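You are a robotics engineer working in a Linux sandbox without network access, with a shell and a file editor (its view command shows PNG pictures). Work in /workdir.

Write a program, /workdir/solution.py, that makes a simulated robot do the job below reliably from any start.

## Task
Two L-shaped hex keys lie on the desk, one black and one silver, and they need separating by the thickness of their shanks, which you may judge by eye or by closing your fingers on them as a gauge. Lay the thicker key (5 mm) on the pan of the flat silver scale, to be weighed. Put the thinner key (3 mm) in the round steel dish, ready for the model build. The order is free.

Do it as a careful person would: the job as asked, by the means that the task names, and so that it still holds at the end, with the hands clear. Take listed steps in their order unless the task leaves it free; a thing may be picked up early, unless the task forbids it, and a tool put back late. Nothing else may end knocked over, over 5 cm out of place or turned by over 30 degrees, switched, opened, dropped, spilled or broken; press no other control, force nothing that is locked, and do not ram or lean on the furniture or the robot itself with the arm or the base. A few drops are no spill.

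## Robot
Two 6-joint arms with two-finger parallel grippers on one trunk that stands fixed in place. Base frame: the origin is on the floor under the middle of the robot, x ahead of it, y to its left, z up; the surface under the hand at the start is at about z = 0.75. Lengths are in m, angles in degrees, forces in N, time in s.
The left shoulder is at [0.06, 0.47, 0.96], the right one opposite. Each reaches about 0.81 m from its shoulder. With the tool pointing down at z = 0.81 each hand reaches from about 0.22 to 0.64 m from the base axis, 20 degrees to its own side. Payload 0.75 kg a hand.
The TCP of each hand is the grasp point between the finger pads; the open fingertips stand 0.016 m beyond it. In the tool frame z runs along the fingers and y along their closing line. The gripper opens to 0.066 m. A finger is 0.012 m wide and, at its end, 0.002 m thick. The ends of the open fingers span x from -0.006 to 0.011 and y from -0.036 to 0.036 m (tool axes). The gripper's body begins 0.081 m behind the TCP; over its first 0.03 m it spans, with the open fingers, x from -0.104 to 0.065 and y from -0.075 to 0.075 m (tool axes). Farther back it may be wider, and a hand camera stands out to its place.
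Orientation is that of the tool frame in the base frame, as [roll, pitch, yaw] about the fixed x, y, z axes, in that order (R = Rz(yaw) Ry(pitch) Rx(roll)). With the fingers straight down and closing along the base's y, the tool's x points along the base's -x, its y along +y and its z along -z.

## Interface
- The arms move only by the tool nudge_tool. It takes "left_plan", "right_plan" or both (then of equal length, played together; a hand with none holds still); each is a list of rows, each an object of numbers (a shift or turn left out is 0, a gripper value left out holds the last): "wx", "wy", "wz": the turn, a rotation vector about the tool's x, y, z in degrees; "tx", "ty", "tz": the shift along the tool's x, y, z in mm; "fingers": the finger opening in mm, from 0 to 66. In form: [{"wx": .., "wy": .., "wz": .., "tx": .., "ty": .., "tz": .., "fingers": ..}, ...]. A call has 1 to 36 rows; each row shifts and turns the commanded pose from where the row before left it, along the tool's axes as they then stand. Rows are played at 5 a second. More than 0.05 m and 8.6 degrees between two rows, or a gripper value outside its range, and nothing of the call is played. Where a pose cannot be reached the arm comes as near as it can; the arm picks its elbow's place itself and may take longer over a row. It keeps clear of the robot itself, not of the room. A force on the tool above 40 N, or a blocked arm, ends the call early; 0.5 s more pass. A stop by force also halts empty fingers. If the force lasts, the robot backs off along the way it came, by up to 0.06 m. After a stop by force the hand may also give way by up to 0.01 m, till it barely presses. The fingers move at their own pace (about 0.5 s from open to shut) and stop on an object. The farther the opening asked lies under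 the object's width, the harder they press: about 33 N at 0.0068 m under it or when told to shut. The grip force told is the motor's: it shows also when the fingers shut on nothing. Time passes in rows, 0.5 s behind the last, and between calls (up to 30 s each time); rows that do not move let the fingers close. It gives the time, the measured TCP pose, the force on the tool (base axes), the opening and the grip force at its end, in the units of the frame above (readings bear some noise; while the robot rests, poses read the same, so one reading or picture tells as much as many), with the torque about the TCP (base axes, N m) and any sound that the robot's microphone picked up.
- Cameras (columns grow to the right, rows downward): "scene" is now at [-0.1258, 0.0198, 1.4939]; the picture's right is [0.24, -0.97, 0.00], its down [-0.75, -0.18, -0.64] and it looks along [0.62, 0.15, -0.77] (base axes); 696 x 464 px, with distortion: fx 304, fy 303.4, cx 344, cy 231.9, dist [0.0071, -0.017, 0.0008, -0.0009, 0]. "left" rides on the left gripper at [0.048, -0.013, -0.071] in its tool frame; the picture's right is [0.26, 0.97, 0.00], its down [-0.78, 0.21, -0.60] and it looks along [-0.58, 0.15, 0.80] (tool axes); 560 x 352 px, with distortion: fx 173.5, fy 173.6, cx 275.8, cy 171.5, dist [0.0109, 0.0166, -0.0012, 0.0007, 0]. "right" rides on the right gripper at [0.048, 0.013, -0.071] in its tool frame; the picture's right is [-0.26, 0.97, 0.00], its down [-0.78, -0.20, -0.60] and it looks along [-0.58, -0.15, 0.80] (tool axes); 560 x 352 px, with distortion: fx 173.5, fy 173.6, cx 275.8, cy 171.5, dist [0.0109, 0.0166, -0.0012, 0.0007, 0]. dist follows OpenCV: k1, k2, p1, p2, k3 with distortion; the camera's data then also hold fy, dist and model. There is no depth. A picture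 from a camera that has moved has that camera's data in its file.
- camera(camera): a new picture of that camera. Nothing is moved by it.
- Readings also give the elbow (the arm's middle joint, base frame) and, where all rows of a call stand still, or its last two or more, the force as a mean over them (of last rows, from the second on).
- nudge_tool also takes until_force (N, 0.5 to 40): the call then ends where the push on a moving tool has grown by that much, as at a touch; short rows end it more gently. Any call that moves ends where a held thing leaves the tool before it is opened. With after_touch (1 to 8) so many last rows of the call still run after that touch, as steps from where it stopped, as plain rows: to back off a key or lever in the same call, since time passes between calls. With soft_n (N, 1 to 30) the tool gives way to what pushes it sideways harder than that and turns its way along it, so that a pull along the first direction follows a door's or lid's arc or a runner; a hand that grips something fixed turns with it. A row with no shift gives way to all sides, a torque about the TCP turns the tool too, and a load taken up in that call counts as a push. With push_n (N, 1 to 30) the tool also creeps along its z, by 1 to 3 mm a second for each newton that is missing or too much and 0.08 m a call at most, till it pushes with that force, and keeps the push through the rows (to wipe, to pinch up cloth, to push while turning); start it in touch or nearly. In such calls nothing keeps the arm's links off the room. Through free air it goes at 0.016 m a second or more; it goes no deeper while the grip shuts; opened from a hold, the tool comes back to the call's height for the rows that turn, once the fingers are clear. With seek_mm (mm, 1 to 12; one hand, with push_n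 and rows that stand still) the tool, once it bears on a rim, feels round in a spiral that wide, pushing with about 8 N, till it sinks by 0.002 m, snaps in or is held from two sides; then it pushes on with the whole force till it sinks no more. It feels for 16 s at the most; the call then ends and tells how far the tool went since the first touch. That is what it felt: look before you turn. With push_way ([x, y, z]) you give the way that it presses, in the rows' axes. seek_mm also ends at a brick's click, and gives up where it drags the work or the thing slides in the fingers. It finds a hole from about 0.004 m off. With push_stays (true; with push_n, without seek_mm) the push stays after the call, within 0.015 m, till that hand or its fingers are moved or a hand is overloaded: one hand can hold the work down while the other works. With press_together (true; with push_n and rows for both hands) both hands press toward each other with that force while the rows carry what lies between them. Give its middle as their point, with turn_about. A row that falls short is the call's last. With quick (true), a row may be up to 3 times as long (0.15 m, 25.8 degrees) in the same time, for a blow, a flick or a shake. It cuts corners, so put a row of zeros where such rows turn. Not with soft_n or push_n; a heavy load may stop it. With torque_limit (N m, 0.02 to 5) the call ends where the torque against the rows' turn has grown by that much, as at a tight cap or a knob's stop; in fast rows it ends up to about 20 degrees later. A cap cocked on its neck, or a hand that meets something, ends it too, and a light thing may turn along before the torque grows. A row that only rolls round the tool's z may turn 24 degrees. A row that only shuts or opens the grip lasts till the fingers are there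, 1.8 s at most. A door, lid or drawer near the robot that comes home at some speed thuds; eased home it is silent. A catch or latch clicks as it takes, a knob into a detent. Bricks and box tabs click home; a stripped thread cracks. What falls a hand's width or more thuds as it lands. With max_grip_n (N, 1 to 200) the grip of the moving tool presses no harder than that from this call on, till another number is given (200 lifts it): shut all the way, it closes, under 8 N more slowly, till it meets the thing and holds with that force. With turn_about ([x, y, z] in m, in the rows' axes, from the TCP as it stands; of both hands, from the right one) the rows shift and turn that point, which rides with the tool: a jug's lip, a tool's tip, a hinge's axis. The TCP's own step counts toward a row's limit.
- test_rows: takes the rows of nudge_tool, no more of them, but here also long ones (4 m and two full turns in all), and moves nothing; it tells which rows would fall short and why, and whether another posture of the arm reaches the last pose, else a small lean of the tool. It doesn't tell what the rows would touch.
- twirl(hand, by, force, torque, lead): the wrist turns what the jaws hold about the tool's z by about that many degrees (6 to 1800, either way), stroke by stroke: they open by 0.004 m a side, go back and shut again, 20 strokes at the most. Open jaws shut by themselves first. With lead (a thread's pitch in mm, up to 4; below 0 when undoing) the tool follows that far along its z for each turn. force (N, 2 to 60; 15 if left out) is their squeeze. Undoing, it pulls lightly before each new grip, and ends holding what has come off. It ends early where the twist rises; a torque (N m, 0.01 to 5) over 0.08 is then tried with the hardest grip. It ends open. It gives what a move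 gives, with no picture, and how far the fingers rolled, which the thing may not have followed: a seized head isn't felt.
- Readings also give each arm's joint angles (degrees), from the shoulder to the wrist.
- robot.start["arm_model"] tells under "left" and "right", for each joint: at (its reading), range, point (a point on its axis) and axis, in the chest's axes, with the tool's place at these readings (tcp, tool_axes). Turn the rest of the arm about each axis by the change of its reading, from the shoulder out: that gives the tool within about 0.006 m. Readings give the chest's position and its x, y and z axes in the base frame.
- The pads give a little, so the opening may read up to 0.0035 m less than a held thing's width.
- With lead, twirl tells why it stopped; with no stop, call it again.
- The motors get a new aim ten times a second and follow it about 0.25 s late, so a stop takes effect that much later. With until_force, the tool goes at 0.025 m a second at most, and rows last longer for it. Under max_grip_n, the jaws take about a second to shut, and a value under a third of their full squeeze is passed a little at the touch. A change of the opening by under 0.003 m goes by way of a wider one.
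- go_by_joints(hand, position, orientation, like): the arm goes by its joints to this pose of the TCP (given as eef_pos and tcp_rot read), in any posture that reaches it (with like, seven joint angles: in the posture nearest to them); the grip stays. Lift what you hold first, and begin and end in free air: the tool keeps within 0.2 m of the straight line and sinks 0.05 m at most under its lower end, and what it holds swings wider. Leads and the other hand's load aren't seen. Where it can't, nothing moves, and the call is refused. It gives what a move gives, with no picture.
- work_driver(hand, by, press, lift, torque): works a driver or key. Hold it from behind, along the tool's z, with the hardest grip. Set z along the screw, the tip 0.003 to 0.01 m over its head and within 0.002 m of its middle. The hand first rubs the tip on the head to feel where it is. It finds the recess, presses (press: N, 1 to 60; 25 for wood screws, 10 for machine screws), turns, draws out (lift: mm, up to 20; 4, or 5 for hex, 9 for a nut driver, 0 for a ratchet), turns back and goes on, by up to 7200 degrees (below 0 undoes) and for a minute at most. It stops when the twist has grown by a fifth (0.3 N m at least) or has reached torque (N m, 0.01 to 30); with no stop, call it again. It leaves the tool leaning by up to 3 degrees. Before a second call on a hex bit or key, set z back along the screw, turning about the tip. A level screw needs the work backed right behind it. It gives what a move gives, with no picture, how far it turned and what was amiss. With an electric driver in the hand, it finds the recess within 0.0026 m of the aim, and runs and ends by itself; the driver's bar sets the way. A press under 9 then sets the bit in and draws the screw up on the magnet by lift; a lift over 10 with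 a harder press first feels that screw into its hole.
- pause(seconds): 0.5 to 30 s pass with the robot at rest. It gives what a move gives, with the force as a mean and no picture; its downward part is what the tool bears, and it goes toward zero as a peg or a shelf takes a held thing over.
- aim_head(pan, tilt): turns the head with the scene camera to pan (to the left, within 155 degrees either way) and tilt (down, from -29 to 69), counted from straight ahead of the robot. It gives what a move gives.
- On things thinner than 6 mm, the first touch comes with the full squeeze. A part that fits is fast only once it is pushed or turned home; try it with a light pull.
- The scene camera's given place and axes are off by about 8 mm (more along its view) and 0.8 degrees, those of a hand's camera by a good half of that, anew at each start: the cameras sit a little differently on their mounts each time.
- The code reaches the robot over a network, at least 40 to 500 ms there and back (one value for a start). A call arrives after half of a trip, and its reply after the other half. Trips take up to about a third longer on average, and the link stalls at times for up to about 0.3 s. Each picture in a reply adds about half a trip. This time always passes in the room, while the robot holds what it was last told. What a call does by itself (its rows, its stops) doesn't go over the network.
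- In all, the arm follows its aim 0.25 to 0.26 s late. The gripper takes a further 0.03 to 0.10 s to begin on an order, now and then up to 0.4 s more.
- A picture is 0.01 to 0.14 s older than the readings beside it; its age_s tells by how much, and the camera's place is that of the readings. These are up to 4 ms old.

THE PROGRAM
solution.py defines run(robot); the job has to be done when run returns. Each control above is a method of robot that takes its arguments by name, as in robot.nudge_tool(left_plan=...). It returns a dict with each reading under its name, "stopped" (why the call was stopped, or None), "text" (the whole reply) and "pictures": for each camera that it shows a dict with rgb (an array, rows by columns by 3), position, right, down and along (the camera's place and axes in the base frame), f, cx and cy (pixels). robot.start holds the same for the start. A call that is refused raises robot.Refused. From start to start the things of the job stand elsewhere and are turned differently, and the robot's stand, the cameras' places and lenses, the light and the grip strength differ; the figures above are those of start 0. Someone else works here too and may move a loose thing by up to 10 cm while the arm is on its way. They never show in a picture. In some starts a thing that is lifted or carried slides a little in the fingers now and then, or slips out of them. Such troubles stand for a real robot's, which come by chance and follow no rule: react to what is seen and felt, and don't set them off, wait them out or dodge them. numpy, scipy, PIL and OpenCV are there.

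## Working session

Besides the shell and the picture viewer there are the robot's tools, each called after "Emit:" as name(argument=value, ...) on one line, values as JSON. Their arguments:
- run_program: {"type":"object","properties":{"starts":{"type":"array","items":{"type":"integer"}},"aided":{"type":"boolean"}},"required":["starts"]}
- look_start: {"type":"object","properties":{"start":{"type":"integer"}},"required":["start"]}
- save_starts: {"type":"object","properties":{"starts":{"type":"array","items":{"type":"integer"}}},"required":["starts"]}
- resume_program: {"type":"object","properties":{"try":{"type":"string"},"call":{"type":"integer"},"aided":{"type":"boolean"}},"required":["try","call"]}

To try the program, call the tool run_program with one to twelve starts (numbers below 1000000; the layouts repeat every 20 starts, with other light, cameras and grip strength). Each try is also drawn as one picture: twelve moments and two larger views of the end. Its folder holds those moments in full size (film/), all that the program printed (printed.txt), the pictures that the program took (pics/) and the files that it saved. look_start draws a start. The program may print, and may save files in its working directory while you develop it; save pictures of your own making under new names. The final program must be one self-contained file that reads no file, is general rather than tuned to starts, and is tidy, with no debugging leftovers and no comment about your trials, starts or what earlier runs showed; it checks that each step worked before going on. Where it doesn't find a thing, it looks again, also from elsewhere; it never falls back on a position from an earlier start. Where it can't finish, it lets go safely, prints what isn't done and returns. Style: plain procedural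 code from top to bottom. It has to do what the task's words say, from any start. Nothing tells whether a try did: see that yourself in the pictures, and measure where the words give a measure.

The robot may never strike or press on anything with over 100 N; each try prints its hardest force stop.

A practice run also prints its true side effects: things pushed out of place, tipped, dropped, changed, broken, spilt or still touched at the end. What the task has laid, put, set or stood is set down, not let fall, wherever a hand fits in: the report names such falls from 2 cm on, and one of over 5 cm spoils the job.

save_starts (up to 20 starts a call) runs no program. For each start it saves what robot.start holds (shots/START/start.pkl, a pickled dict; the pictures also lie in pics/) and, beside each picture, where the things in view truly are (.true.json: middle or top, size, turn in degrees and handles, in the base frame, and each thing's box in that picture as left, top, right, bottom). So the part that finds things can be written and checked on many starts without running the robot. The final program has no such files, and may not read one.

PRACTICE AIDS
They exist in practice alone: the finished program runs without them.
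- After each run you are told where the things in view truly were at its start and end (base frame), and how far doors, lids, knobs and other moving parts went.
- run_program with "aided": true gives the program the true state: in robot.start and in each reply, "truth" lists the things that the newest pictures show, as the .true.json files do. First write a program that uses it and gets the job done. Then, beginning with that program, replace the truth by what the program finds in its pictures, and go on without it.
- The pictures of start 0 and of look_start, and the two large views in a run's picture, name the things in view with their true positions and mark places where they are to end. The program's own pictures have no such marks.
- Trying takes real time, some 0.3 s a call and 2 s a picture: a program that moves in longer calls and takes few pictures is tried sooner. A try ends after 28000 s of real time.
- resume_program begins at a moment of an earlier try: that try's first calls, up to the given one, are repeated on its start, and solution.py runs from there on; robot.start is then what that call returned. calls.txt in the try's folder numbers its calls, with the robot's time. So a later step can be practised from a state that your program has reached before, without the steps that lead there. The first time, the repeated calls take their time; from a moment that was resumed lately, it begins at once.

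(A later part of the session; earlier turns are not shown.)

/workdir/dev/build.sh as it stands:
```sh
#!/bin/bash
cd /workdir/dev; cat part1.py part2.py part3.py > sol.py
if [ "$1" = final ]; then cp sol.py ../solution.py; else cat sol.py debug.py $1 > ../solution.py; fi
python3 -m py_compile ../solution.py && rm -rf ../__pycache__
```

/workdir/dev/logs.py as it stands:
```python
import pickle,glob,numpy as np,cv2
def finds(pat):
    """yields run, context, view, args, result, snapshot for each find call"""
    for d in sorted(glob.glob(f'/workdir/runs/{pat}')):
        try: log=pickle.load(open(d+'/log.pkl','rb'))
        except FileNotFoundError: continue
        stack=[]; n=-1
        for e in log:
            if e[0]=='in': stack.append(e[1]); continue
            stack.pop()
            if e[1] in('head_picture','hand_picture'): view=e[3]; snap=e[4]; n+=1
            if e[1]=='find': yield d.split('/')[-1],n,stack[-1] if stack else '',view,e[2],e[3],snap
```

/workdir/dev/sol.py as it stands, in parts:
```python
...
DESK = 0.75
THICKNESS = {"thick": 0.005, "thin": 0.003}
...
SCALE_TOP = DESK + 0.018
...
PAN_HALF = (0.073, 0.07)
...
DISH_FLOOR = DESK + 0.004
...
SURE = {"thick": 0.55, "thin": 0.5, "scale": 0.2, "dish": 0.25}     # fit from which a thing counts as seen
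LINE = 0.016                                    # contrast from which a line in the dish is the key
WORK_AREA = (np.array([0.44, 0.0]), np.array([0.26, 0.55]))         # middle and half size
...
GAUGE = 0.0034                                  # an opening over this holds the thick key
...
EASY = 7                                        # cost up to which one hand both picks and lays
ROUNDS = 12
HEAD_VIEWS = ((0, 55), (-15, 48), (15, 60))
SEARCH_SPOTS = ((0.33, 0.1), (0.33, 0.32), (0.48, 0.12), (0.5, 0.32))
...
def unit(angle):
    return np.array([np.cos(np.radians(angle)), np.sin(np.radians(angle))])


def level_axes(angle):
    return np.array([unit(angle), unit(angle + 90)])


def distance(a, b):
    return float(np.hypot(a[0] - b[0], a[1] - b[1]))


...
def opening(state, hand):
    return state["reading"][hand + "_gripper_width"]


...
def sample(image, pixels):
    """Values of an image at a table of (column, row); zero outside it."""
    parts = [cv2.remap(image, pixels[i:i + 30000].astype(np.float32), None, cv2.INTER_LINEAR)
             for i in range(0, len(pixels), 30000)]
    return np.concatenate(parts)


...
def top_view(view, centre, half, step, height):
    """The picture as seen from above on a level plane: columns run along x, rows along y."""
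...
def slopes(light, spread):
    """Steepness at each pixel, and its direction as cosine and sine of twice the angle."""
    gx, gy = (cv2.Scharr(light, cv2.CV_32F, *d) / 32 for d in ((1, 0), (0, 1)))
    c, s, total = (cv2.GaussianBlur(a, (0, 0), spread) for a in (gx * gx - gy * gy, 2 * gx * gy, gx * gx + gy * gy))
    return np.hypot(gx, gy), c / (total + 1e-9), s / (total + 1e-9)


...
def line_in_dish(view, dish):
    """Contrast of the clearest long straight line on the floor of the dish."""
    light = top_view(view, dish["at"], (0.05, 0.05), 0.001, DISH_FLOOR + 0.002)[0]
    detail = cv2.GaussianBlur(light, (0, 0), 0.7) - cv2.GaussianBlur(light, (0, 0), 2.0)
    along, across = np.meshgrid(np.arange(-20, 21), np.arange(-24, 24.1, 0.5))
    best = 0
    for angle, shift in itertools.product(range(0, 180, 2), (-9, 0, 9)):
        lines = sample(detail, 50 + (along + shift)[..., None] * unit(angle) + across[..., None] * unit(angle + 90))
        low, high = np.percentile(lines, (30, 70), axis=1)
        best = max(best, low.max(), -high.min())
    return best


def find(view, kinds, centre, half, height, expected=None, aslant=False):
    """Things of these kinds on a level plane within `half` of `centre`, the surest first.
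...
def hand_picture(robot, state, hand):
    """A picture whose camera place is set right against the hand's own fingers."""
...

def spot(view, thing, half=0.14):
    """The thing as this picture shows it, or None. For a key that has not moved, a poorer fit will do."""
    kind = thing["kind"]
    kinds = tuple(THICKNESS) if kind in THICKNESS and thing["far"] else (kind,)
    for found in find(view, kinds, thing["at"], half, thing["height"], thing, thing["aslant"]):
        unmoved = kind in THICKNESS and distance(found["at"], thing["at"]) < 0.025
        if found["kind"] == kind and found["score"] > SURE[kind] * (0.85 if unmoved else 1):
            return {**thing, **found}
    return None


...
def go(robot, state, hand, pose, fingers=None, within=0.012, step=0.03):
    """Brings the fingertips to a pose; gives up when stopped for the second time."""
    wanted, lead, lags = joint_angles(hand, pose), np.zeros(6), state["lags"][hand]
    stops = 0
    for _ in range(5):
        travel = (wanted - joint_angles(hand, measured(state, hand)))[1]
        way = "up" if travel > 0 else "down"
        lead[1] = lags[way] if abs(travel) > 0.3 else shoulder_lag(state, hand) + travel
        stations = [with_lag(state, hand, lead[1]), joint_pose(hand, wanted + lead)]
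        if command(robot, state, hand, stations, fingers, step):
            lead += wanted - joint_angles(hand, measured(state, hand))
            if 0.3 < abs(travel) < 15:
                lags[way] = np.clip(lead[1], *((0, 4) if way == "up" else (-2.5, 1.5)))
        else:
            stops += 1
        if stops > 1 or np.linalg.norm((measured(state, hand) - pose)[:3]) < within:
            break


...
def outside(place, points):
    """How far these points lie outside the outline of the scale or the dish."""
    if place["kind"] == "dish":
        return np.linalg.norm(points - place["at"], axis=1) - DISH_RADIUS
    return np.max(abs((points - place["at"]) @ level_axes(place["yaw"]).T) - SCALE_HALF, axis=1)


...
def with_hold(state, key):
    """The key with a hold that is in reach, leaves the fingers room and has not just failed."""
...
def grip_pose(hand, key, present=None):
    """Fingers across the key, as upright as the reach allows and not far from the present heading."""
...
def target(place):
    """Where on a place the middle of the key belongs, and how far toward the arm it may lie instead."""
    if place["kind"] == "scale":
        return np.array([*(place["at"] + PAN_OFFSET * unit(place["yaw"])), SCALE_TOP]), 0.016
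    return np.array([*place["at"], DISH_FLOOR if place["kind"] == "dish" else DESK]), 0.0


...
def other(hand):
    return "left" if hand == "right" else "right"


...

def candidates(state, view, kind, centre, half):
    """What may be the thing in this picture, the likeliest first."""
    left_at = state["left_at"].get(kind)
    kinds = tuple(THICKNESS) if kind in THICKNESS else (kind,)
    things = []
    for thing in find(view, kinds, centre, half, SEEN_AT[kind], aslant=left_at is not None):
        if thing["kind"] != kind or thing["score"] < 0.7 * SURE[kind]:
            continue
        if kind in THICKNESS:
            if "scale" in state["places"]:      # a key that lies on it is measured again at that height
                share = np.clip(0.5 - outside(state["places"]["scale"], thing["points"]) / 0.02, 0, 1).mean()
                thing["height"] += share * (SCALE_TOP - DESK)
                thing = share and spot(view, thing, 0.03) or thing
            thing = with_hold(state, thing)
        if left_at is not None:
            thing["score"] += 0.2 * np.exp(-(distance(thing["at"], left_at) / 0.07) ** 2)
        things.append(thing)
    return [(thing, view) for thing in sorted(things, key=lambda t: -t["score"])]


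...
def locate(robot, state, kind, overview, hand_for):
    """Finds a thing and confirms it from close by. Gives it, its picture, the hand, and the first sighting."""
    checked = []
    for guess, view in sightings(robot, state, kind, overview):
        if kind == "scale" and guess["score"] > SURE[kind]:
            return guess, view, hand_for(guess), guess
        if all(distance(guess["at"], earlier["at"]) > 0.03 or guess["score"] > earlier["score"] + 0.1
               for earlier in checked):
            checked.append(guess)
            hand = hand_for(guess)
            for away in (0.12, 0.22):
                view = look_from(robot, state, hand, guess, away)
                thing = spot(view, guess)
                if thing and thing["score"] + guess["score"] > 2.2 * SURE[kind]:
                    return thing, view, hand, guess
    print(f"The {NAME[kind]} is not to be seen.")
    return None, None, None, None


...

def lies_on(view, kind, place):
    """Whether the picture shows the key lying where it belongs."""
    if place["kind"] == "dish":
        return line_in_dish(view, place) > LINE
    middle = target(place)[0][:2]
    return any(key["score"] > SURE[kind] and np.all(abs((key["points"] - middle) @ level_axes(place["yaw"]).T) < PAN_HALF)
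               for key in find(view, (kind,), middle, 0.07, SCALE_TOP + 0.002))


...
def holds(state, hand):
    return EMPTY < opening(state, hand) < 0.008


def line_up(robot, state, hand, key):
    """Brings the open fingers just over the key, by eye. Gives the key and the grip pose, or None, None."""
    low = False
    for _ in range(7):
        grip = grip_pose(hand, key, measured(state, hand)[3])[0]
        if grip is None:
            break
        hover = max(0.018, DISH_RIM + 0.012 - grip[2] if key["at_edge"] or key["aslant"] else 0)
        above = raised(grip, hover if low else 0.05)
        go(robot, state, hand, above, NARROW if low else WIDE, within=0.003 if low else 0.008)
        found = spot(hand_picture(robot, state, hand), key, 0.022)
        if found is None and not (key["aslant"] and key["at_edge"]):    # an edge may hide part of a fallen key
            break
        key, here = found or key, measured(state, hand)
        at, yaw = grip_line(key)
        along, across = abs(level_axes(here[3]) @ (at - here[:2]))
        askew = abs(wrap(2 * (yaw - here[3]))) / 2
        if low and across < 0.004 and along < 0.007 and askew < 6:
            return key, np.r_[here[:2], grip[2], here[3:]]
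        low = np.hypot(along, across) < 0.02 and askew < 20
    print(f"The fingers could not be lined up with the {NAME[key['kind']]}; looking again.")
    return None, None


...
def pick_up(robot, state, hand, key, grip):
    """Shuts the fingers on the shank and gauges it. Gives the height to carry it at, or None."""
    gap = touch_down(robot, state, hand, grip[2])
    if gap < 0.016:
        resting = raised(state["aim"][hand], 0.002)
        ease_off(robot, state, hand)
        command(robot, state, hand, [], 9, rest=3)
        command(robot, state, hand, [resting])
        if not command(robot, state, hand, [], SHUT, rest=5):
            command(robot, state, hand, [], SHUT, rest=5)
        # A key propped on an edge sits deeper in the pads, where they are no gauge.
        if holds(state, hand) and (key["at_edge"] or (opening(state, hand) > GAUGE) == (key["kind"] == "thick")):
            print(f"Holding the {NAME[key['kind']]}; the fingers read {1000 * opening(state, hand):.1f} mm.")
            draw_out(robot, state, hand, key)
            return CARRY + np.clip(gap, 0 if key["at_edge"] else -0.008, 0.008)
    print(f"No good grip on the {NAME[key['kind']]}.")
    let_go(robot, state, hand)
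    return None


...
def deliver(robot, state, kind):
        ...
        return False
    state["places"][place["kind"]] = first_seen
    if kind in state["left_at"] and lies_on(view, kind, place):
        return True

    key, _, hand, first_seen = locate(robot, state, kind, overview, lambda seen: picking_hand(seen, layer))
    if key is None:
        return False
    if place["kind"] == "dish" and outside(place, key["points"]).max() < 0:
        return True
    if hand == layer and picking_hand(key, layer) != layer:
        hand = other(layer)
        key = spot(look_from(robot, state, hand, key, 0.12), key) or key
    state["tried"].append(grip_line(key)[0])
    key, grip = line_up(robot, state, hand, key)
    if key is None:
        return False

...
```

View /workdir/dev/m.png

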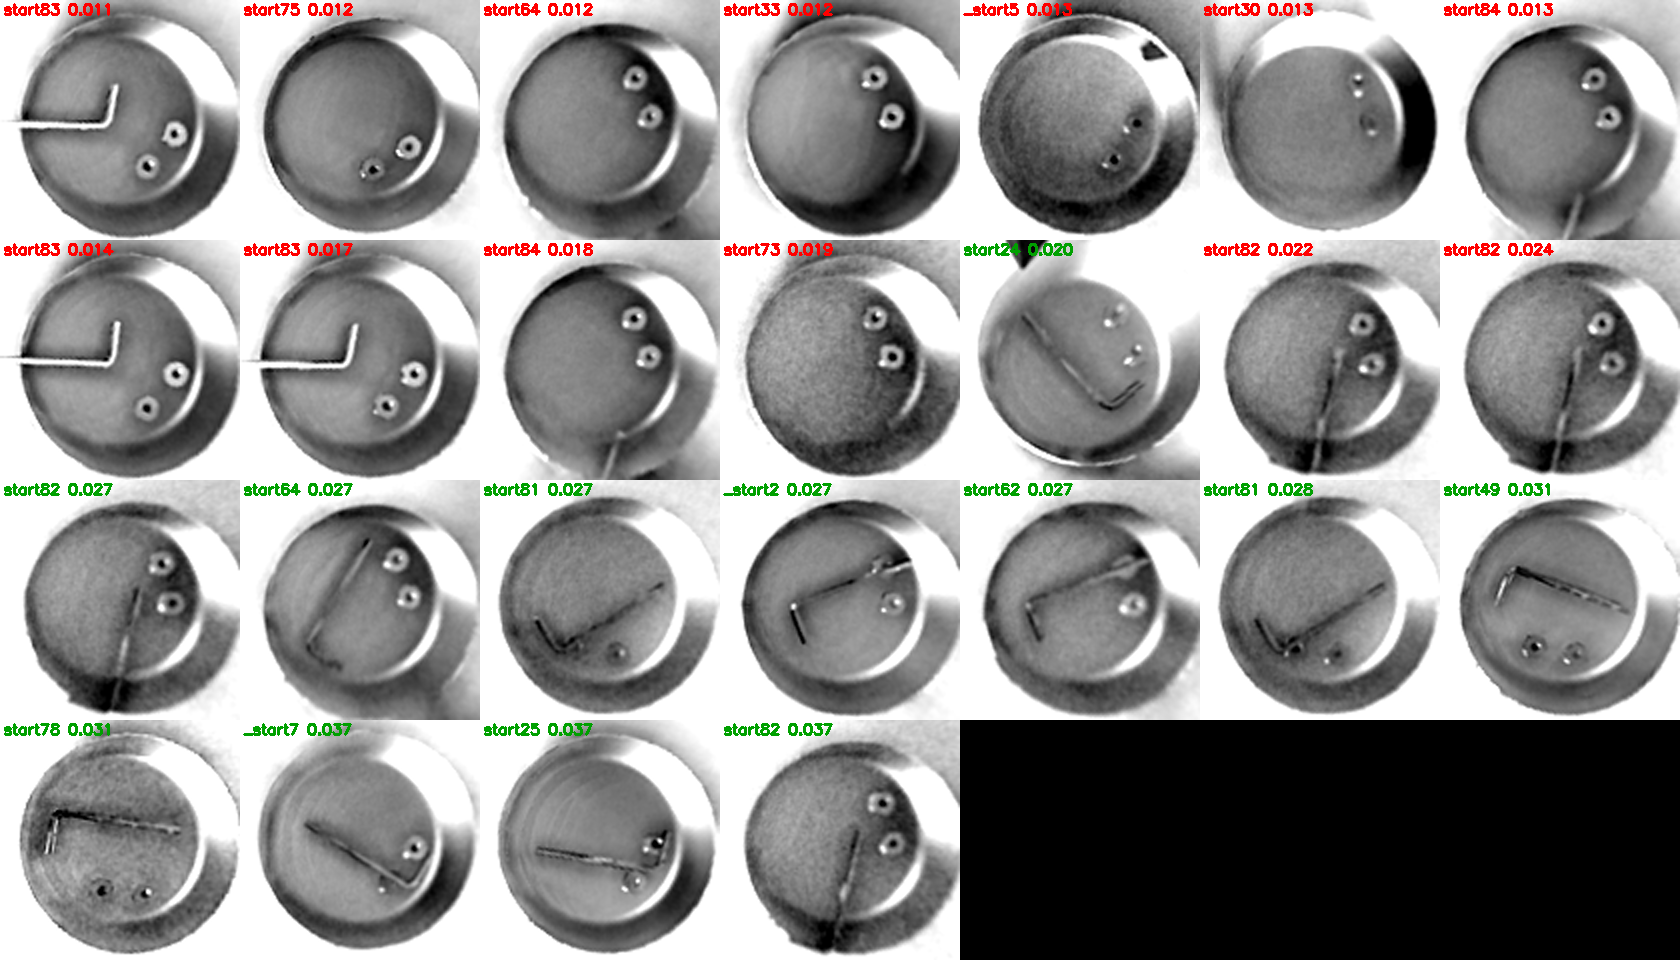

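```bash
cd /workdir/dev; cat > t_dish2.py <<'E'
import pickle,time
from sol import *
D=pickle.load(open('dish.pkl','rb'))
def measure(light, box, gap, half, pct, blur, shifts=(-10,-5,0,5,10), signed=False):
    light=cv2.GaussianBlur(light,(0,0),blur)
    along, across = np.meshgrid(np.arange(-40, 41), np.arange(-26-gap, 26.1+gap, 0.5))
    best=0; g=int(2*gap)
    for angle in range(0,180,2):
        rot=cv2.blur(sample(light, 60+along[...,None]*unit(angle)+across[...,None]*unit(angle+90)),(box,1))
        l,r=rot[:-2*g]-rot[g:-g],rot[2*g:]-rot[g:-g]
        dark,bright=np.minimum(l,r),np.minimum(-l,-r)
        for ridge in ((dark,bright) if signed else (np.maximum(dark,bright),)):
            for s in shifts:
                best=max(best,np.percentile(ridge[:,40+s-half:41+s+half],pct,axis=1).max())
    return best
IN=[o for o in D if o['dist']<0.015]; OUT=[o for o in D if 0.05<o['dist']<1]; RIM=[o for o in D if o not in []and 0.015<o['dist']<0.05 or o['dist']>1]
from multiprocessing import Pool
def job(p):
    a=sorted(measure(o['light'],*p[:5],signed=p[5]) for o in IN); b=sorted(measure(o['light'],*p[:5],signed=p[5]) for o in OUT); c=[measure(o['light'],*p[:5],signed=p[5]) for o in RIM]
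    return f"{p} ratio {a[0]/b[-1]:.2f} in {np.round(a[:4],3)} out {np.round(b[-3:],3)} rim {np.round(c,3)}"
if __name__=='__main__':
    cv2.setNumThreads(1)
    ps=[(box,gap,half,pct,0.6,sg) for box in (7,13) for gap in (2,3) for half,pct in ((22,15),(22,30),(25,25)) for sg in (False,True)]
    with Pool(4) as P:
        for r in P.imap(job,ps): print(r,flush=True)
E
sed -i 's/o not in \[\]and //' t_dish2.py; nproc; time python3 t_dish2.py
```

```text
2
(7, 2, 22, 15, 0.6, False) ratio 1.05 in [0.008 0.015 0.017 0.017] out [0.004 0.006 0.008] rim [0.027 0.023 0.017 0.006 0.005 0.002 0.001 0.002]
(7, 2, 22, 15, 0.6, True) ratio 0.42 in [0.003 0.005 0.012 0.013] out [0.004 0.004 0.007] rim [0.009 0.018 0.017 0.003 0.002 0.001 0.    0.   ]
(7, 2, 22, 30, 0.6, False) ratio 0.83 in [0.017 0.025 0.026 0.029] out [0.011 0.014 0.02 ] rim [0.07  0.033 0.034 0.026 0.016 0.006 0.005 0.005]
(7, 2, 22, 30, 0.6, True) ratio 1.39 in [0.015 0.02  0.024 0.026] out [0.008 0.009 0.011] rim [0.029 0.029 0.034 0.016 0.011 0.006 0.003 0.005]
(7, 2, 25, 25, 0.6, False) ratio 1.21 in [0.011 0.017 0.018 0.019] out [0.005 0.009 0.009] rim [0.027 0.027 0.026 0.02  0.011 0.003 0.003 0.002]
(7, 2, 25, 25, 0.6, True) ratio 1.33 in [0.01  0.015 0.016 0.017] out [0.005 0.005 0.007] rim [0.016 0.019 0.026 0.004 0.002 0.002 0.002 0.001]
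(7, 3, 22, 15, 0.6, False) ratio 1.28 in [0.016 0.019 0.02  0.027] out [0.01  0.01  0.013] rim [0.057 0.041 0.034 0.039 0.029 0.003 0.002 0.004]
(7, 3, 22, 15, 0.6, True) ratio 0.49 in [0.006 0.016 0.017 0.02 ] out [0.007 0.009 0.012] rim [0.046 0.032 0.034 0.005 0.003 0.003 0.002 0.002]
(7, 3, 22, 30, 0.6, False) ratio 1.27 in [0.032 0.042 0.043 0.044] out [0.019 0.022 0.025] rim [0.1   0.068 0.053 0.07  0.063 0.014 0.009 0.018]
(7, 3, 22, 30, 0.6, True) ratio 1.24 in [0.024 0.038 0.042 0.042] out [0.014 0.015 0.019] rim [0.062 0.054 0.051 0.041 0.032 0.006 0.008 0.018]
(7, 3, 25, 25, 0.6, False) ratio 1.32 in [0.017 0.03  0.032 0.037] out [0.011 0.012 0.013] rim [0.057 0.056 0.047 0.043 0.045 0.008 0.005 0.006]
(7, 3, 25, 25, 0.6, True) ratio 1.39 in [0.016 0.023 0.025 0.027] out [0.008 0.009 0.011] rim [0.048 0.037 0.044 0.006 0.007 0.004 0.003 0.004]
(13, 2, 22, 15, 0.6, False) ratio 0.71 in [0.011 0.02  0.021 0.023] out [0.009 0.014 0.016] rim [0.025 0.034 0.027 0.017 0.005 0.003 0.005 0.003]
(13, 2, 22, 15, 0.6, True) ratio 0.95 in [0.009 0.015 0.017 0.017] out [0.007 0.007 0.009] rim [0.023 0.034 0.027 0.007 0.005 0.003 0.003 0.002]
(13, 2, 22, 30, 0.6, False) ratio 0.97 in [0.025 0.025 0.029 0.03 ] out [0.023 0.023 0.026] rim [0.046 0.047 0.038 0.024 0.021 0.027 0.024 0.058]
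(13, 2, 22, 30, 0.6, True) ratio 1.16 in [0.024 0.025 0.025 0.029] out [0.018 0.018 0.02 ] rim [0.035 0.047 0.038 0.02  0.021 0.027 0.024 0.058]
(13, 2, 25, 25, 0.6, False) ratio 0.92 in [0.015 0.021 0.023 0.024] out [0.01  0.014 0.017] rim [0.038 0.037 0.033 0.017 0.017 0.003 0.006 0.005]
(13, 2, 25, 25, 0.6, True) ratio 1.64 in [0.015 0.015 0.017 0.021] out [0.008 0.008 0.009] rim [0.024 0.037 0.033 0.009 0.007 0.003 0.003 0.003]
(13, 3, 22, 15, 0.6, False) ratio 0.69 in [0.02  0.024 0.029 0.032] out [0.019 0.02  0.029] rim [0.06  0.05  0.042 0.027 0.029 0.006 0.008 0.007]
(13, 3, 22, 15, 0.6, True) ratio 0.96 in [0.02  0.021 0.024 0.026] out [0.015 0.017 0.02 ] rim [0.055 0.05  0.042 0.021 0.019 0.004 0.006 0.005]
(13, 3, 22, 30, 0.6, False) ratio 0.75 in [0.032 0.041 0.047 0.049] out [0.035 0.039 0.042] rim [0.078 0.072 0.069 0.052 0.048 0.037 0.033 0.07 ]
(13, 3, 22, 30, 0.6, True) ratio 0.91 in [0.032 0.037 0.038 0.047] out [0.029 0.032 0.035] rim [0.056 0.072 0.059 0.035 0.039 0.037 0.03  0.07 ]
(13, 3, 25, 25, 0.6, False) ratio 0.79 in [0.022 0.027 0.031 0.035] out [0.018 0.02  0.029] rim [0.064 0.065 0.062 0.038 0.045 0.009 0.01  0.009]
(13, 3, 25, 25, 0.6, True) ratio 1.03 in [0.021 0.022 0.026 0.027] out [0.015 0.016 0.02 ] rim [0.055 0.065 0.042 0.023 0.019 0.007 0.006 0.009]
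real	1m20.281s
user	2m30.388s
sys	0m6.271s
```

```bash
cd /workdir/dev; cat > t_dish3.py <<'E'
import pickle,time
from sol import *
D=pickle.load(open('dish.pkl','rb'))
def measure(light, s1, s2, spread, half, pct, k):
    detail = cv2.GaussianBlur(light, (0, 0), s1) - cv2.GaussianBlur(light, (0, 0), s2)
    gx, gy = (cv2.Scharr(detail, cv2.CV_32F, *d) / 32 for d in ((1, 0), (0, 1)))
    c, s, total = (cv2.GaussianBlur(a, (0, 0), spread) for a in (gx * gx - gy * gy, 2 * gx * gy, gx * gx + gy * gy))
    along, across = np.meshgrid(np.arange(-half, half+1), np.arange(-25, 25.1, 1))
    best=-1
    for angle in range(0,180,3):
        e=-(c*np.cos(np.radians(2*angle))+s*np.sin(np.radians(2*angle)))
        e=e/total if k==0 else e/(total+k*k)
        for sh in (-10,-5,0,5,10):
            v=sample(e.astype(np.float32), 60+(along+sh)[...,None]*unit(angle)+across[...,None]*unit(angle+90))
            best=max(best,(np.percentile(v,pct,axis=1) if pct else v.mean(1)).max())
    return best
IN=[o for o in D if o['dist']<0.015]; OUT=[o for o in D if 0.05<o['dist']<1]; RIM=[o for o in D if 0.015<o['dist']<0.05 or o['dist']>1]
from multiprocessing import Pool
def job(p):
    a=sorted(measure(o['light'],*p) for o in IN); b=sorted(measure(o['light'],*p) for o in OUT); c=[measure(o['light'],*p) for o in RIM]
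    return f"{p} gap {a[0]-b[-1]:.2f} in {np.round(a[:4],2)} out {np.round(b[-3:],2)} rim {np.round(c,2)}"
if __name__=='__main__':
    cv2.setNumThreads(1)
    ps=[(0.7,2.0,sp,half,pct,k) for sp in (1.5,2.5) for half in (22,26) for pct in (0,25) for k in (0.003,0.008)]
    with Pool(2) as P:
        for r in P.imap(job,ps): print(r,flush=True)
E
time python3 t_dish3.py
```

```text
(0.7, 2.0, 1.5, 22, 0, 0.003) gap 0.00 in [0.54 0.57 0.65 0.65] out [0.48 0.5  0.54] rim [0.73 0.7  0.69 0.73 0.66 0.56 0.59 0.62]
(0.7, 2.0, 1.5, 22, 0, 0.008) gap 0.05 in [0.46 0.54 0.55 0.57] out [0.35 0.38 0.41] rim [0.7  0.65 0.66 0.69 0.6  0.55 0.56 0.57]
(0.7, 2.0, 1.5, 22, 25, 0.003) gap -0.00 in [0.46 0.5  0.51 0.54] out [0.37 0.43 0.46] rim [0.75 0.57 0.7  0.75 0.7  0.33 0.37 0.35]
(0.7, 2.0, 1.5, 22, 25, 0.008) gap 0.11 in [0.4  0.4  0.4  0.41] out [0.18 0.2  0.29] rim [0.7  0.49 0.62 0.7  0.63 0.19 0.19 0.18]
(0.7, 2.0, 1.5, 26, 0, 0.003) gap 0.04 in [0.52 0.59 0.62 0.63] out [0.44 0.45 0.48] rim [0.68 0.64 0.64 0.7  0.59 0.58 0.59 0.6 ]
(0.7, 2.0, 1.5, 26, 0, 0.008) gap 0.09 in [0.44 0.53 0.54 0.56] out [0.31 0.34 0.35] rim [0.65 0.6  0.61 0.66 0.54 0.52 0.53 0.54]
(0.7, 2.0, 1.5, 26, 25, 0.003) gap 0.04 in [0.42 0.43 0.51 0.51] out [0.32 0.38 0.38] rim [0.65 0.51 0.62 0.64 0.6  0.29 0.29 0.32]
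(0.7, 2.0, 1.5, 26, 25, 0.008) gap 0.05 in [0.29 0.34 0.36 0.4 ] out [0.15 0.16 0.25] rim [0.6  0.43 0.56 0.58 0.56 0.13 0.14 0.13]
(0.7, 2.0, 2.5, 22, 0, 0.003) gap 0.05 in [0.52 0.56 0.61 0.63] out [0.43 0.44 0.47] rim [0.75 0.72 0.69 0.74 0.62 0.61 0.62 0.62]
(0.7, 2.0, 2.5, 22, 0, 0.008) gap 0.08 in [0.44 0.52 0.52 0.53] out [0.31 0.32 0.36] rim [0.71 0.67 0.65 0.7  0.57 0.56 0.57 0.59]
(0.7, 2.0, 2.5, 22, 25, 0.003) gap 0.03 in [0.44 0.47 0.48 0.48] out [0.38 0.39 0.41] rim [0.64 0.61 0.67 0.73 0.63 0.31 0.33 0.34]
(0.7, 2.0, 2.5, 22, 25, 0.008) gap 0.08 in [0.37 0.38 0.41 0.41] out [0.16 0.17 0.29] rim [0.58 0.56 0.63 0.68 0.58 0.18 0.15 0.15]
(0.7, 2.0, 2.5, 26, 0, 0.003) gap 0.09 in [0.51 0.57 0.58 0.6 ] out [0.38 0.39 0.42] rim [0.7  0.66 0.63 0.7  0.57 0.62 0.62 0.62]
(0.7, 2.0, 2.5, 26, 0, 0.008) gap 0.11 in [0.42 0.49 0.51 0.53] out [0.27 0.28 0.31] rim [0.66 0.61 0.59 0.66 0.52 0.57 0.57 0.58]
(0.7, 2.0, 2.5, 26, 25, 0.003) gap 0.04 in [0.39 0.43 0.44 0.45] out [0.33 0.34 0.35] rim [0.59 0.52 0.6  0.64 0.61 0.27 0.28 0.33]
(0.7, 2.0, 2.5, 26, 25, 0.008) gap 0.04 in [0.29 0.34 0.35 0.36] out [0.14 0.15 0.25] rim [0.53 0.45 0.55 0.58 0.57 0.14 0.17 0.15]
real	0m21.540s
user	0m42.117s
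sys	0m0.367s
```

```bash
cd /workdir/dev; cat > t_dish4.py <<'E'
import pickle,time
from sol import *
D=pickle.load(open('dish.pkl','rb'))
def measure(light, s1, s2, half, pct, box):
    detail = cv2.GaussianBlur(light, (0, 0), s1) - cv2.GaussianBlur(light, (0, 0), s2)
    along, across = np.meshgrid(np.arange(-half, half+1), np.arange(-24, 24.1, 0.5))
    best = 0
    for angle, shift in itertools.product(range(0, 180, 2), (-8, 0, 8)):
        lines = cv2.blur(sample(detail, 60 + (along + shift)[..., None] * unit(angle) + across[..., None] * unit(angle + 90)),(box,1))
        low, high = np.percentile(lines, (pct, 100-pct), axis=1)
        best = max(best, low.max(), -high.min())
    return best
IN=[o for o in D if o['dist']<0.015]; OUT=[o for o in D if 0.05<o['dist']<1]; RIM=[o for o in D if 0.015<o['dist']<0.05 or o['dist']>1]
from multiprocessing import Pool
def job(p):
    a=sorted(measure(o['light'],*p) for o in IN); b=sorted(measure(o['light'],*p) for o in OUT); c=[measure(o['light'],*p) for o in RIM]
    return f"{p} ratio {a[0]/b[-1]:.2f} in {np.round(a[:4],4)} out {np.round(b[-3:],4)} rim {np.round(c,3)}"
if __name__=='__main__':
    cv2.setNumThreads(1)
    ps=[(0.7,s2,half,pct,box) for s2 in (1.5,2.0) for half,pct in ((22,20),(24,25),(26,25),(26,33),(28,33)) for box in (1,4)]
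    with Pool(2) as P:
        for r in P.imap(job,ps): print(r,flush=True)
E
time python3 t_dish4.py
```

```text
(0.7, 1.5, 22, 20, 1) ratio 0.94 in [0.0099 0.0115 0.0115 0.0124] out [0.0035 0.0039 0.0105] rim [0.019 0.012 0.017 0.005 0.005 0.003 0.003 0.003]
(0.7, 1.5, 22, 20, 4) ratio 0.82 in [0.0103 0.0116 0.0118 0.012 ] out [0.005  0.0057 0.0126] rim [0.015 0.012 0.02  0.006 0.006 0.003 0.003 0.004]
(0.7, 1.5, 24, 25, 1) ratio 0.88 in [0.0097 0.012  0.0124 0.0141] out [0.0043 0.0043 0.0111] rim [0.016 0.012 0.017 0.008 0.006 0.003 0.003 0.004]
(0.7, 1.5, 24, 25, 4) ratio 0.69 in [0.0101 0.012  0.0123 0.0154] out [0.0059 0.0069 0.0145] rim [0.017 0.013 0.02  0.007 0.006 0.004 0.004 0.004]
(0.7, 1.5, 26, 25, 1) ratio 0.95 in [0.0101 0.0124 0.0125 0.0128] out [0.0039 0.0041 0.0107] rim [0.015 0.012 0.017 0.006 0.006 0.003 0.003 0.004]
(0.7, 1.5, 26, 25, 4) ratio 0.76 in [0.0097 0.0127 0.0132 0.0146] out [0.0055 0.006  0.0127] rim [0.016 0.013 0.021 0.007 0.006 0.003 0.004 0.004]
(0.7, 1.5, 26, 33, 1) ratio 1.09 in [0.0143 0.015  0.0154 0.0157] out [0.0058 0.0061 0.0131] rim [0.019 0.014 0.02  0.012 0.01  0.004 0.005 0.006]
(0.7, 1.5, 26, 33, 4) ratio 0.94 in [0.0139 0.0156 0.0163 0.017 ] out [0.0074 0.0092 0.0149] rim [0.019 0.016 0.025 0.011 0.009 0.004 0.005 0.005]
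(0.7, 1.5, 28, 33, 1) ratio 1.12 in [0.0141 0.0153 0.0154 0.0156] out [0.0049 0.0051 0.0126] rim [0.019 0.014 0.021 0.012 0.011 0.005 0.005 0.006]
(0.7, 1.5, 28, 33, 4) ratio 1.02 in [0.0151 0.0156 0.0158 0.0162] out [0.0063 0.0072 0.0148] rim [0.017 0.016 0.026 0.012 0.01  0.004 0.005 0.005]
(0.7, 2.0, 22, 20, 1) ratio 0.93 in [0.0148 0.0159 0.0162 0.0176] out [0.0055 0.0056 0.0159] rim [0.022 0.02  0.024 0.008 0.009 0.005 0.004 0.006]
(0.7, 2.0, 22, 20, 4) ratio 0.85 in [0.0154 0.0177 0.0187 0.0187] out [0.0083 0.0087 0.0182] rim [0.025 0.019 0.026 0.009 0.012 0.005 0.004 0.006]
(0.7, 2.0, 24, 25, 1) ratio 0.88 in [0.0144 0.0195 0.0198 0.0221] out [0.0073 0.0087 0.0165] rim [0.024 0.021 0.024 0.013 0.012 0.006 0.005 0.006]
(0.7, 2.0, 24, 25, 4) ratio 0.84 in [0.016  0.0191 0.0196 0.0226] out [0.0085 0.0156 0.0191] rim [0.024 0.021 0.026 0.011 0.013 0.007 0.007 0.006]
(0.7, 2.0, 26, 25, 1) ratio 0.96 in [0.0154 0.0191 0.0196 0.0198] out [0.0063 0.0085 0.016 ] rim [0.023 0.02  0.024 0.011 0.012 0.006 0.005 0.006]
(0.7, 2.0, 26, 25, 4) ratio 0.85 in [0.0157 0.0195 0.0205 0.0205] out [0.0088 0.012  0.0185] rim [0.023 0.02  0.029 0.011 0.013 0.007 0.006 0.006]
(0.7, 2.0, 26, 33, 1) ratio 1.08 in [0.021  0.0229 0.0243 0.0247] out [0.0117 0.0125 0.0194] rim [0.03  0.024 0.03  0.021 0.017 0.007 0.008 0.01 ]
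(0.7, 2.0, 26, 33, 4) ratio 0.98 in [0.0214 0.0238 0.0256 0.0257] out [0.0148 0.018  0.0218] rim [0.031 0.024 0.034 0.019 0.017 0.008 0.009 0.009]
(0.7, 2.0, 28, 33, 1) ratio 1.13 in [0.0214 0.0223 0.0229 0.0236] out [0.0087 0.0103 0.0189] rim [0.029 0.024 0.031 0.02  0.017 0.009 0.007 0.011]
(0.7, 2.0, 28, 33, 4) ratio 1.02 in [0.0218 0.0233 0.0235 0.0247] out [0.0126 0.0134 0.0214] rim [0.028 0.024 0.035 0.017 0.016 0.008 0.008 0.013]
real	0m56.667s
user	1m52.545s
sys	0m0.086s
```

```bash
cd /workdir/dev; python3 - <<'E'
from t_dish4 import *
r=sorted(((measure(o['light'],0.7,1.5,28,33,1),o) for o in OUT),key=lambda x:-x[0])[:4]
ims=[]
for v,o in r:
    print(v,o['run'],o['n'],o['old'])
    l=o['light'][:120,:120]; m=np.median(l[40:80,40:80]); ims.append(cv2.resize(np.clip(128+(l-m)*250,0,255).astype(np.uint8),None,fx=2.5,fy=2.5))
cv2.imwrite('m.png',np.hstack(ims))
E
```

```text
0.012566429451107976 014_start73 6 0.01930299401283264
0.005124407857656476 006_start5 5 0.01279226504266262
0.004873866736888886 014_start76 5 0.00840883981436491
0.004852552190423012 010_start43 6 0.008861590176820755
```

View /workdir/dev/m.png

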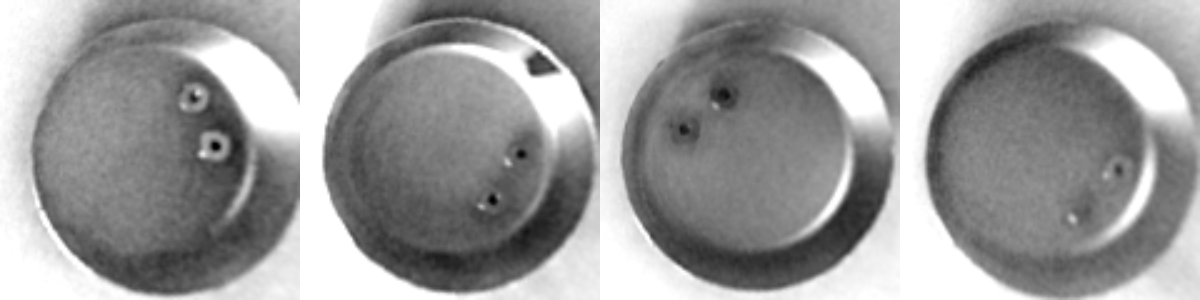

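```bash
cd /workdir/dev; python3 - <<'E'
import re
def sub(f,a,b):
    s=open(f).read(); assert s.count(a)==1,(f,a,s.count(a)); open(f,'w').write(s.replace(a,b))
sub('part1.py','LINE = 0.016 ','LINE = 0.009 ')
sub('part1.py','ROUNDS = 12\n','STRAY = 0.22                                    # how far a key may have got from where the hand left it\nROUNDS = 10\n')
sub('part2.py','''    light = top_view(view, dish["at"], (0.05, 0.05), 0.001, DISH_FLOOR + 0.002)[0]
    detail = cv2.GaussianBlur(light, (0, 0), 0.7) - cv2.GaussianBlur(light, (0, 0), 2.0)
    along, across = np.meshgrid(np.arange(-20, 21), np.arange(-24, 24.1, 0.5))
    best = 0
    for angle, shift in itertools.product(range(0, 180, 2), (-9, 0, 9)):
        lines = sample(detail, 50 + (along + shift)[..., None] * unit(angle) + across[..., None] * unit(angle + 90))
        low, high = np.percentile(lines, (30, 70), axis=1)
''','''    light = top_view(view, dish["at"], (0.05, 0.05), 0.001, DISH_FLOOR + 0.002)[0]
    detail = cv2.GaussianBlur(light, (0, 0), 0.7) - cv2.GaussianBlur(light, (0, 0), 1.5)
    grid = np.dstack(np.meshgrid(np.arange(-28, 29), np.arange(-24, 24.1, 0.5)))
    best = 0
    for angle, shift in itertools.product(range(0, 180, 2), (-8, 0, 8)):
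        lines = sample(detail, 50 + (grid + [shift, 0]) @ level_axes(angle))
        low, high = np.percentile(lines, (33, 67), axis=1)
''')
sub('part3.py','''def spot(view, thing, half=0.14):
    """The thing as this picture shows it, or None. For a key that has not moved, a poorer fit will do."""
    kind = thing["kind"]
    kinds = tuple(THICKNESS) if kind in THICKNESS and thing["far"] else (kind,)
''','''def spot(view, thing, half=0.14, known=False):
    """The thing as this picture shows it, or None. For a key that has not moved, a poorer fit will do.

    A key has to fit better than one of the other size, unless it is `known` which one it is."""
    kind = thing["kind"]
    kinds = tuple(THICKNESS) if kind in THICKNESS and not known else (kind,)
''')
sub('part3.py','spot(hand_picture(robot, state, hand), key, 0.022)','spot(hand_picture(robot, state, hand), key, 0.022, known=True)')
sub('part3.py','''        if kind in THICKNESS:
            if "scale" in state["places"]:      # a key that lies on it is measured again at that height
                share = np.clip(0.5 - outside(state["places"]["scale"], thing["points"]) / 0.02, 0, 1).mean()
                thing["height"] += share * (SCALE_TOP - DESK)
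                thing = share and spot(view, thing, 0.03) or thing
            thing = with_hold(state, thing)
        if left_at is not None:
            thing["score"] += 0.2 * np.exp(-(distance(thing["at"], left_at) / 0.07) ** 2)
''','''        if kind in THICKNESS:
            thing = with_hold(state, with_height(state, view, thing))
        if left_at is not None:
            strayed = distance(thing["at"], left_at)
            thing["score"] += 0.2 * np.exp(-(strayed / 0.07) ** 2) - 0.15 * (strayed > STRAY)
''')
sub('part3.py','''def candidates(state''','''def with_height(state, view, key):
    """A key that lies wholly or partly on the scale is measured again at that height."""
    scale = state["places"].get("scale")
    share = np.clip(0.5 - outside(scale, key["points"]) / 0.02, 0, 1).mean() if scale else 0
    if share == 0:
        return key
    key = dict(key, height=key["height"] + share * (SCALE_TOP - DESK))
    return spot(view, key, 0.03, known=True) or key


def candidates(state''')
sub('part3.py','''    """Finds a thing and confirms it from close by. Gives it, its picture, the hand, and the first sighting."""''',
'''    """Finds a thing and, unless it is the scale in plain view, confirms it from close by.

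    Gives the thing, its picture, the hand that is to go there, and the first sighting."""''')
sub('part3.py','''def lies_on(view, kind, place):
    """Whether the picture shows the key lying where it belongs."""
    if place["kind"] == "dish":
        return line_in_dish(view, place) > LINE
    middle = target(place)[0][:2]
    return any(key["score"] > SURE[kind] and np.all(abs((key["points"] - middle) @ level_axes(place["yaw"]).T) < PAN_HALF)
               for key in find(view, (kind,), middle, 0.07, SCALE_TOP + 0.002))
''','''def within(place, key):
    """Whether all of the key is in the dish or on the scale's pan."""
    if place["kind"] == "dish":
        return outside(place, key["points"]).max() < 0
    return np.all(abs((key["points"] - target(place)[0][:2]) @ level_axes(place["yaw"]).T) < PAN_HALF)


def lies_on(view, kind, place):
    """Whether the picture shows the key lying where it belongs."""
    if place["kind"] == "dish":
        return line_in_dish(view, place) > LINE
    keys = find(view, (kind,), target(place)[0][:2], 0.07, SCALE_TOP + 0.002)
    return any(key["score"] > SURE[kind] and within(place, key) for key in keys)
''')
sub('part3.py','''    if place["kind"] == "dish" and outside(place, key["points"]).max() < 0:
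''','''    if within(place, key):
''')
sub('part3.py','''        # A key propped on an edge sits deeper in the pads, where they are no gauge.
        if holds(state, hand) and (key["at_edge"] or (opening(state, hand) > GAUGE) == (key["kind"] == "thick")):
''','''        gauged = "thick" if opening(state, hand) > GAUGE else "thin"
        propped = key["aslant"] and key["at_edge"]      # it then sits deeper in the pads and reads too thin
        if holds(state, hand) and (gauged == key["kind"] or (propped and gauged == "thin")):
''')
s=open('part3.py').read()
s=s.replace('within=','tolerance=').replace('< within:','< tolerance:')
open('part3.py','w').write(s)
E
grep -n "tolerance\|within" part3.py; ./build.sh; awk 'length>120{print FILENAME": "FNR": "length}' part?.py
python3 - <<'E'
import pickle,sys
sys.path.insert(0,'/workdir/dev')
import os; os.chdir('/workdir/dev')
from sol import *
from logs import finds
for g in ('014_start7[349]',):
    for run,n,ctx,view,args,out,snap in finds(g):
        if args[0]==('dish',) and not view['far'] and ctx!='lay' and out: print(run,n,line_in_dish(view,out[0]))
E
```

```text
81:def go(robot, state, hand, pose, fingers=None, tolerance=0.012, step=0.03):
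96:        if stops > 1 or np.linalg.norm((measured(state, hand) - pose)[:3]) < tolerance:
128:        go(robot, state, hand, pose + [*inward, height - pose[2], 0, 0, 0], tolerance=0.02)
136:        go(robot, state, hand, pose, WIDE, tolerance=0.03, step=0.04)
269:    go(robot, state, hand, look_pose(hand, thing, away), WIDE, tolerance=0.03, step=0.04)
357:def within(place, key):
369:    return any(key["score"] > SURE[kind] and within(place, key) for key in keys)
387:        go(robot, state, hand, above, NARROW if low else WIDE, tolerance=0.003 if low else 0.008)
407:    go(robot, state, hand, np.r_[pose[:3] - 0.04 * pose_axes(pose)[:, 2], pose[3:]], tolerance=0.015, step=0.012)
450:        go(robot, state, hand, station, tolerance=0.008, step=0.015)
459:    go(robot, state, hand, raised(pose, 0.018), tolerance=0.004)
500:    if within(place, key):
014_start73 6 0.012566429451107976
014_start73 13 0.02500670835375786
014_start74 7 0.0024605429172515868
014_start74 14 0.061951963901519774
014_start79 5 0.0032197096943855285
014_start79 14 0.028739371821284294
014_start79 21 0.02178601711988449
```

```bash
cd /workdir/dev; cat > relay.py <<'E'

# ---- development harness: first takes a key over to the wrong side, then lets the program deal with it
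_picking_hand, _free_spot, _lay, _deliver = picking_hand, free_spot, lay, deliver
_H = {"force": {"thick", "thin"}, "kind": None}
def picking_hand(key, layer):
    if key["kind"] in _H["force"]:
        if grip_pose(other(layer), key)[1] < 12: return other(layer)
        _H["force"].discard(key["kind"])
    return _picking_hand(key, layer)
def deliver(robot, state, kind):
    _H["kind"] = kind
    return _deliver(robot, state, kind)
def free_spot(overview, giver):
    if _H["kind"] not in _H["force"]:
        out = _free_spot(overview, giver); print("HARNESS relay spot", out and out["at"].round(3)); return out
    step = 0.003
    light, seen, corner = top_view(overview, *WORK_AREA, step, DESK)
    steep = slopes(cv2.GaussianBlur(light, (0, 0), 1.0), 1.0)[0]
    bare = (steep < 0.025) & (light > np.percentile(light, 75) - 0.45) & (seen > 0)
    room = cv2.distanceTransform(np.pad(bare.astype(np.uint8), 1), cv2.DIST_L2, 5)[1:-1, 1:-1] * step
    rows, columns = np.nonzero(room > 0.05)
    spots = corner + step * np.c_[columns, rows]
    at = spots[np.argmin(np.hypot(*(spots - [0.36, 0.15 if giver == "left" else -0.15]).T))]
    print("HARNESS takes", _H["kind"], "to", at.round(3))
    return {"kind": "desk", "at": at, "far": True}
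def lay(robot, state, hand, key, grip, height, place):
    out = _lay(robot, state, hand, key, grip, height, place)
    print("HARNESS lay", hand, key["kind"], place["kind"], out, state["reading"]["time_s"])
    if out: _H["force"].discard(key["kind"])
    return out
E
./build.sh relay.py
```

```text
(no output)
```

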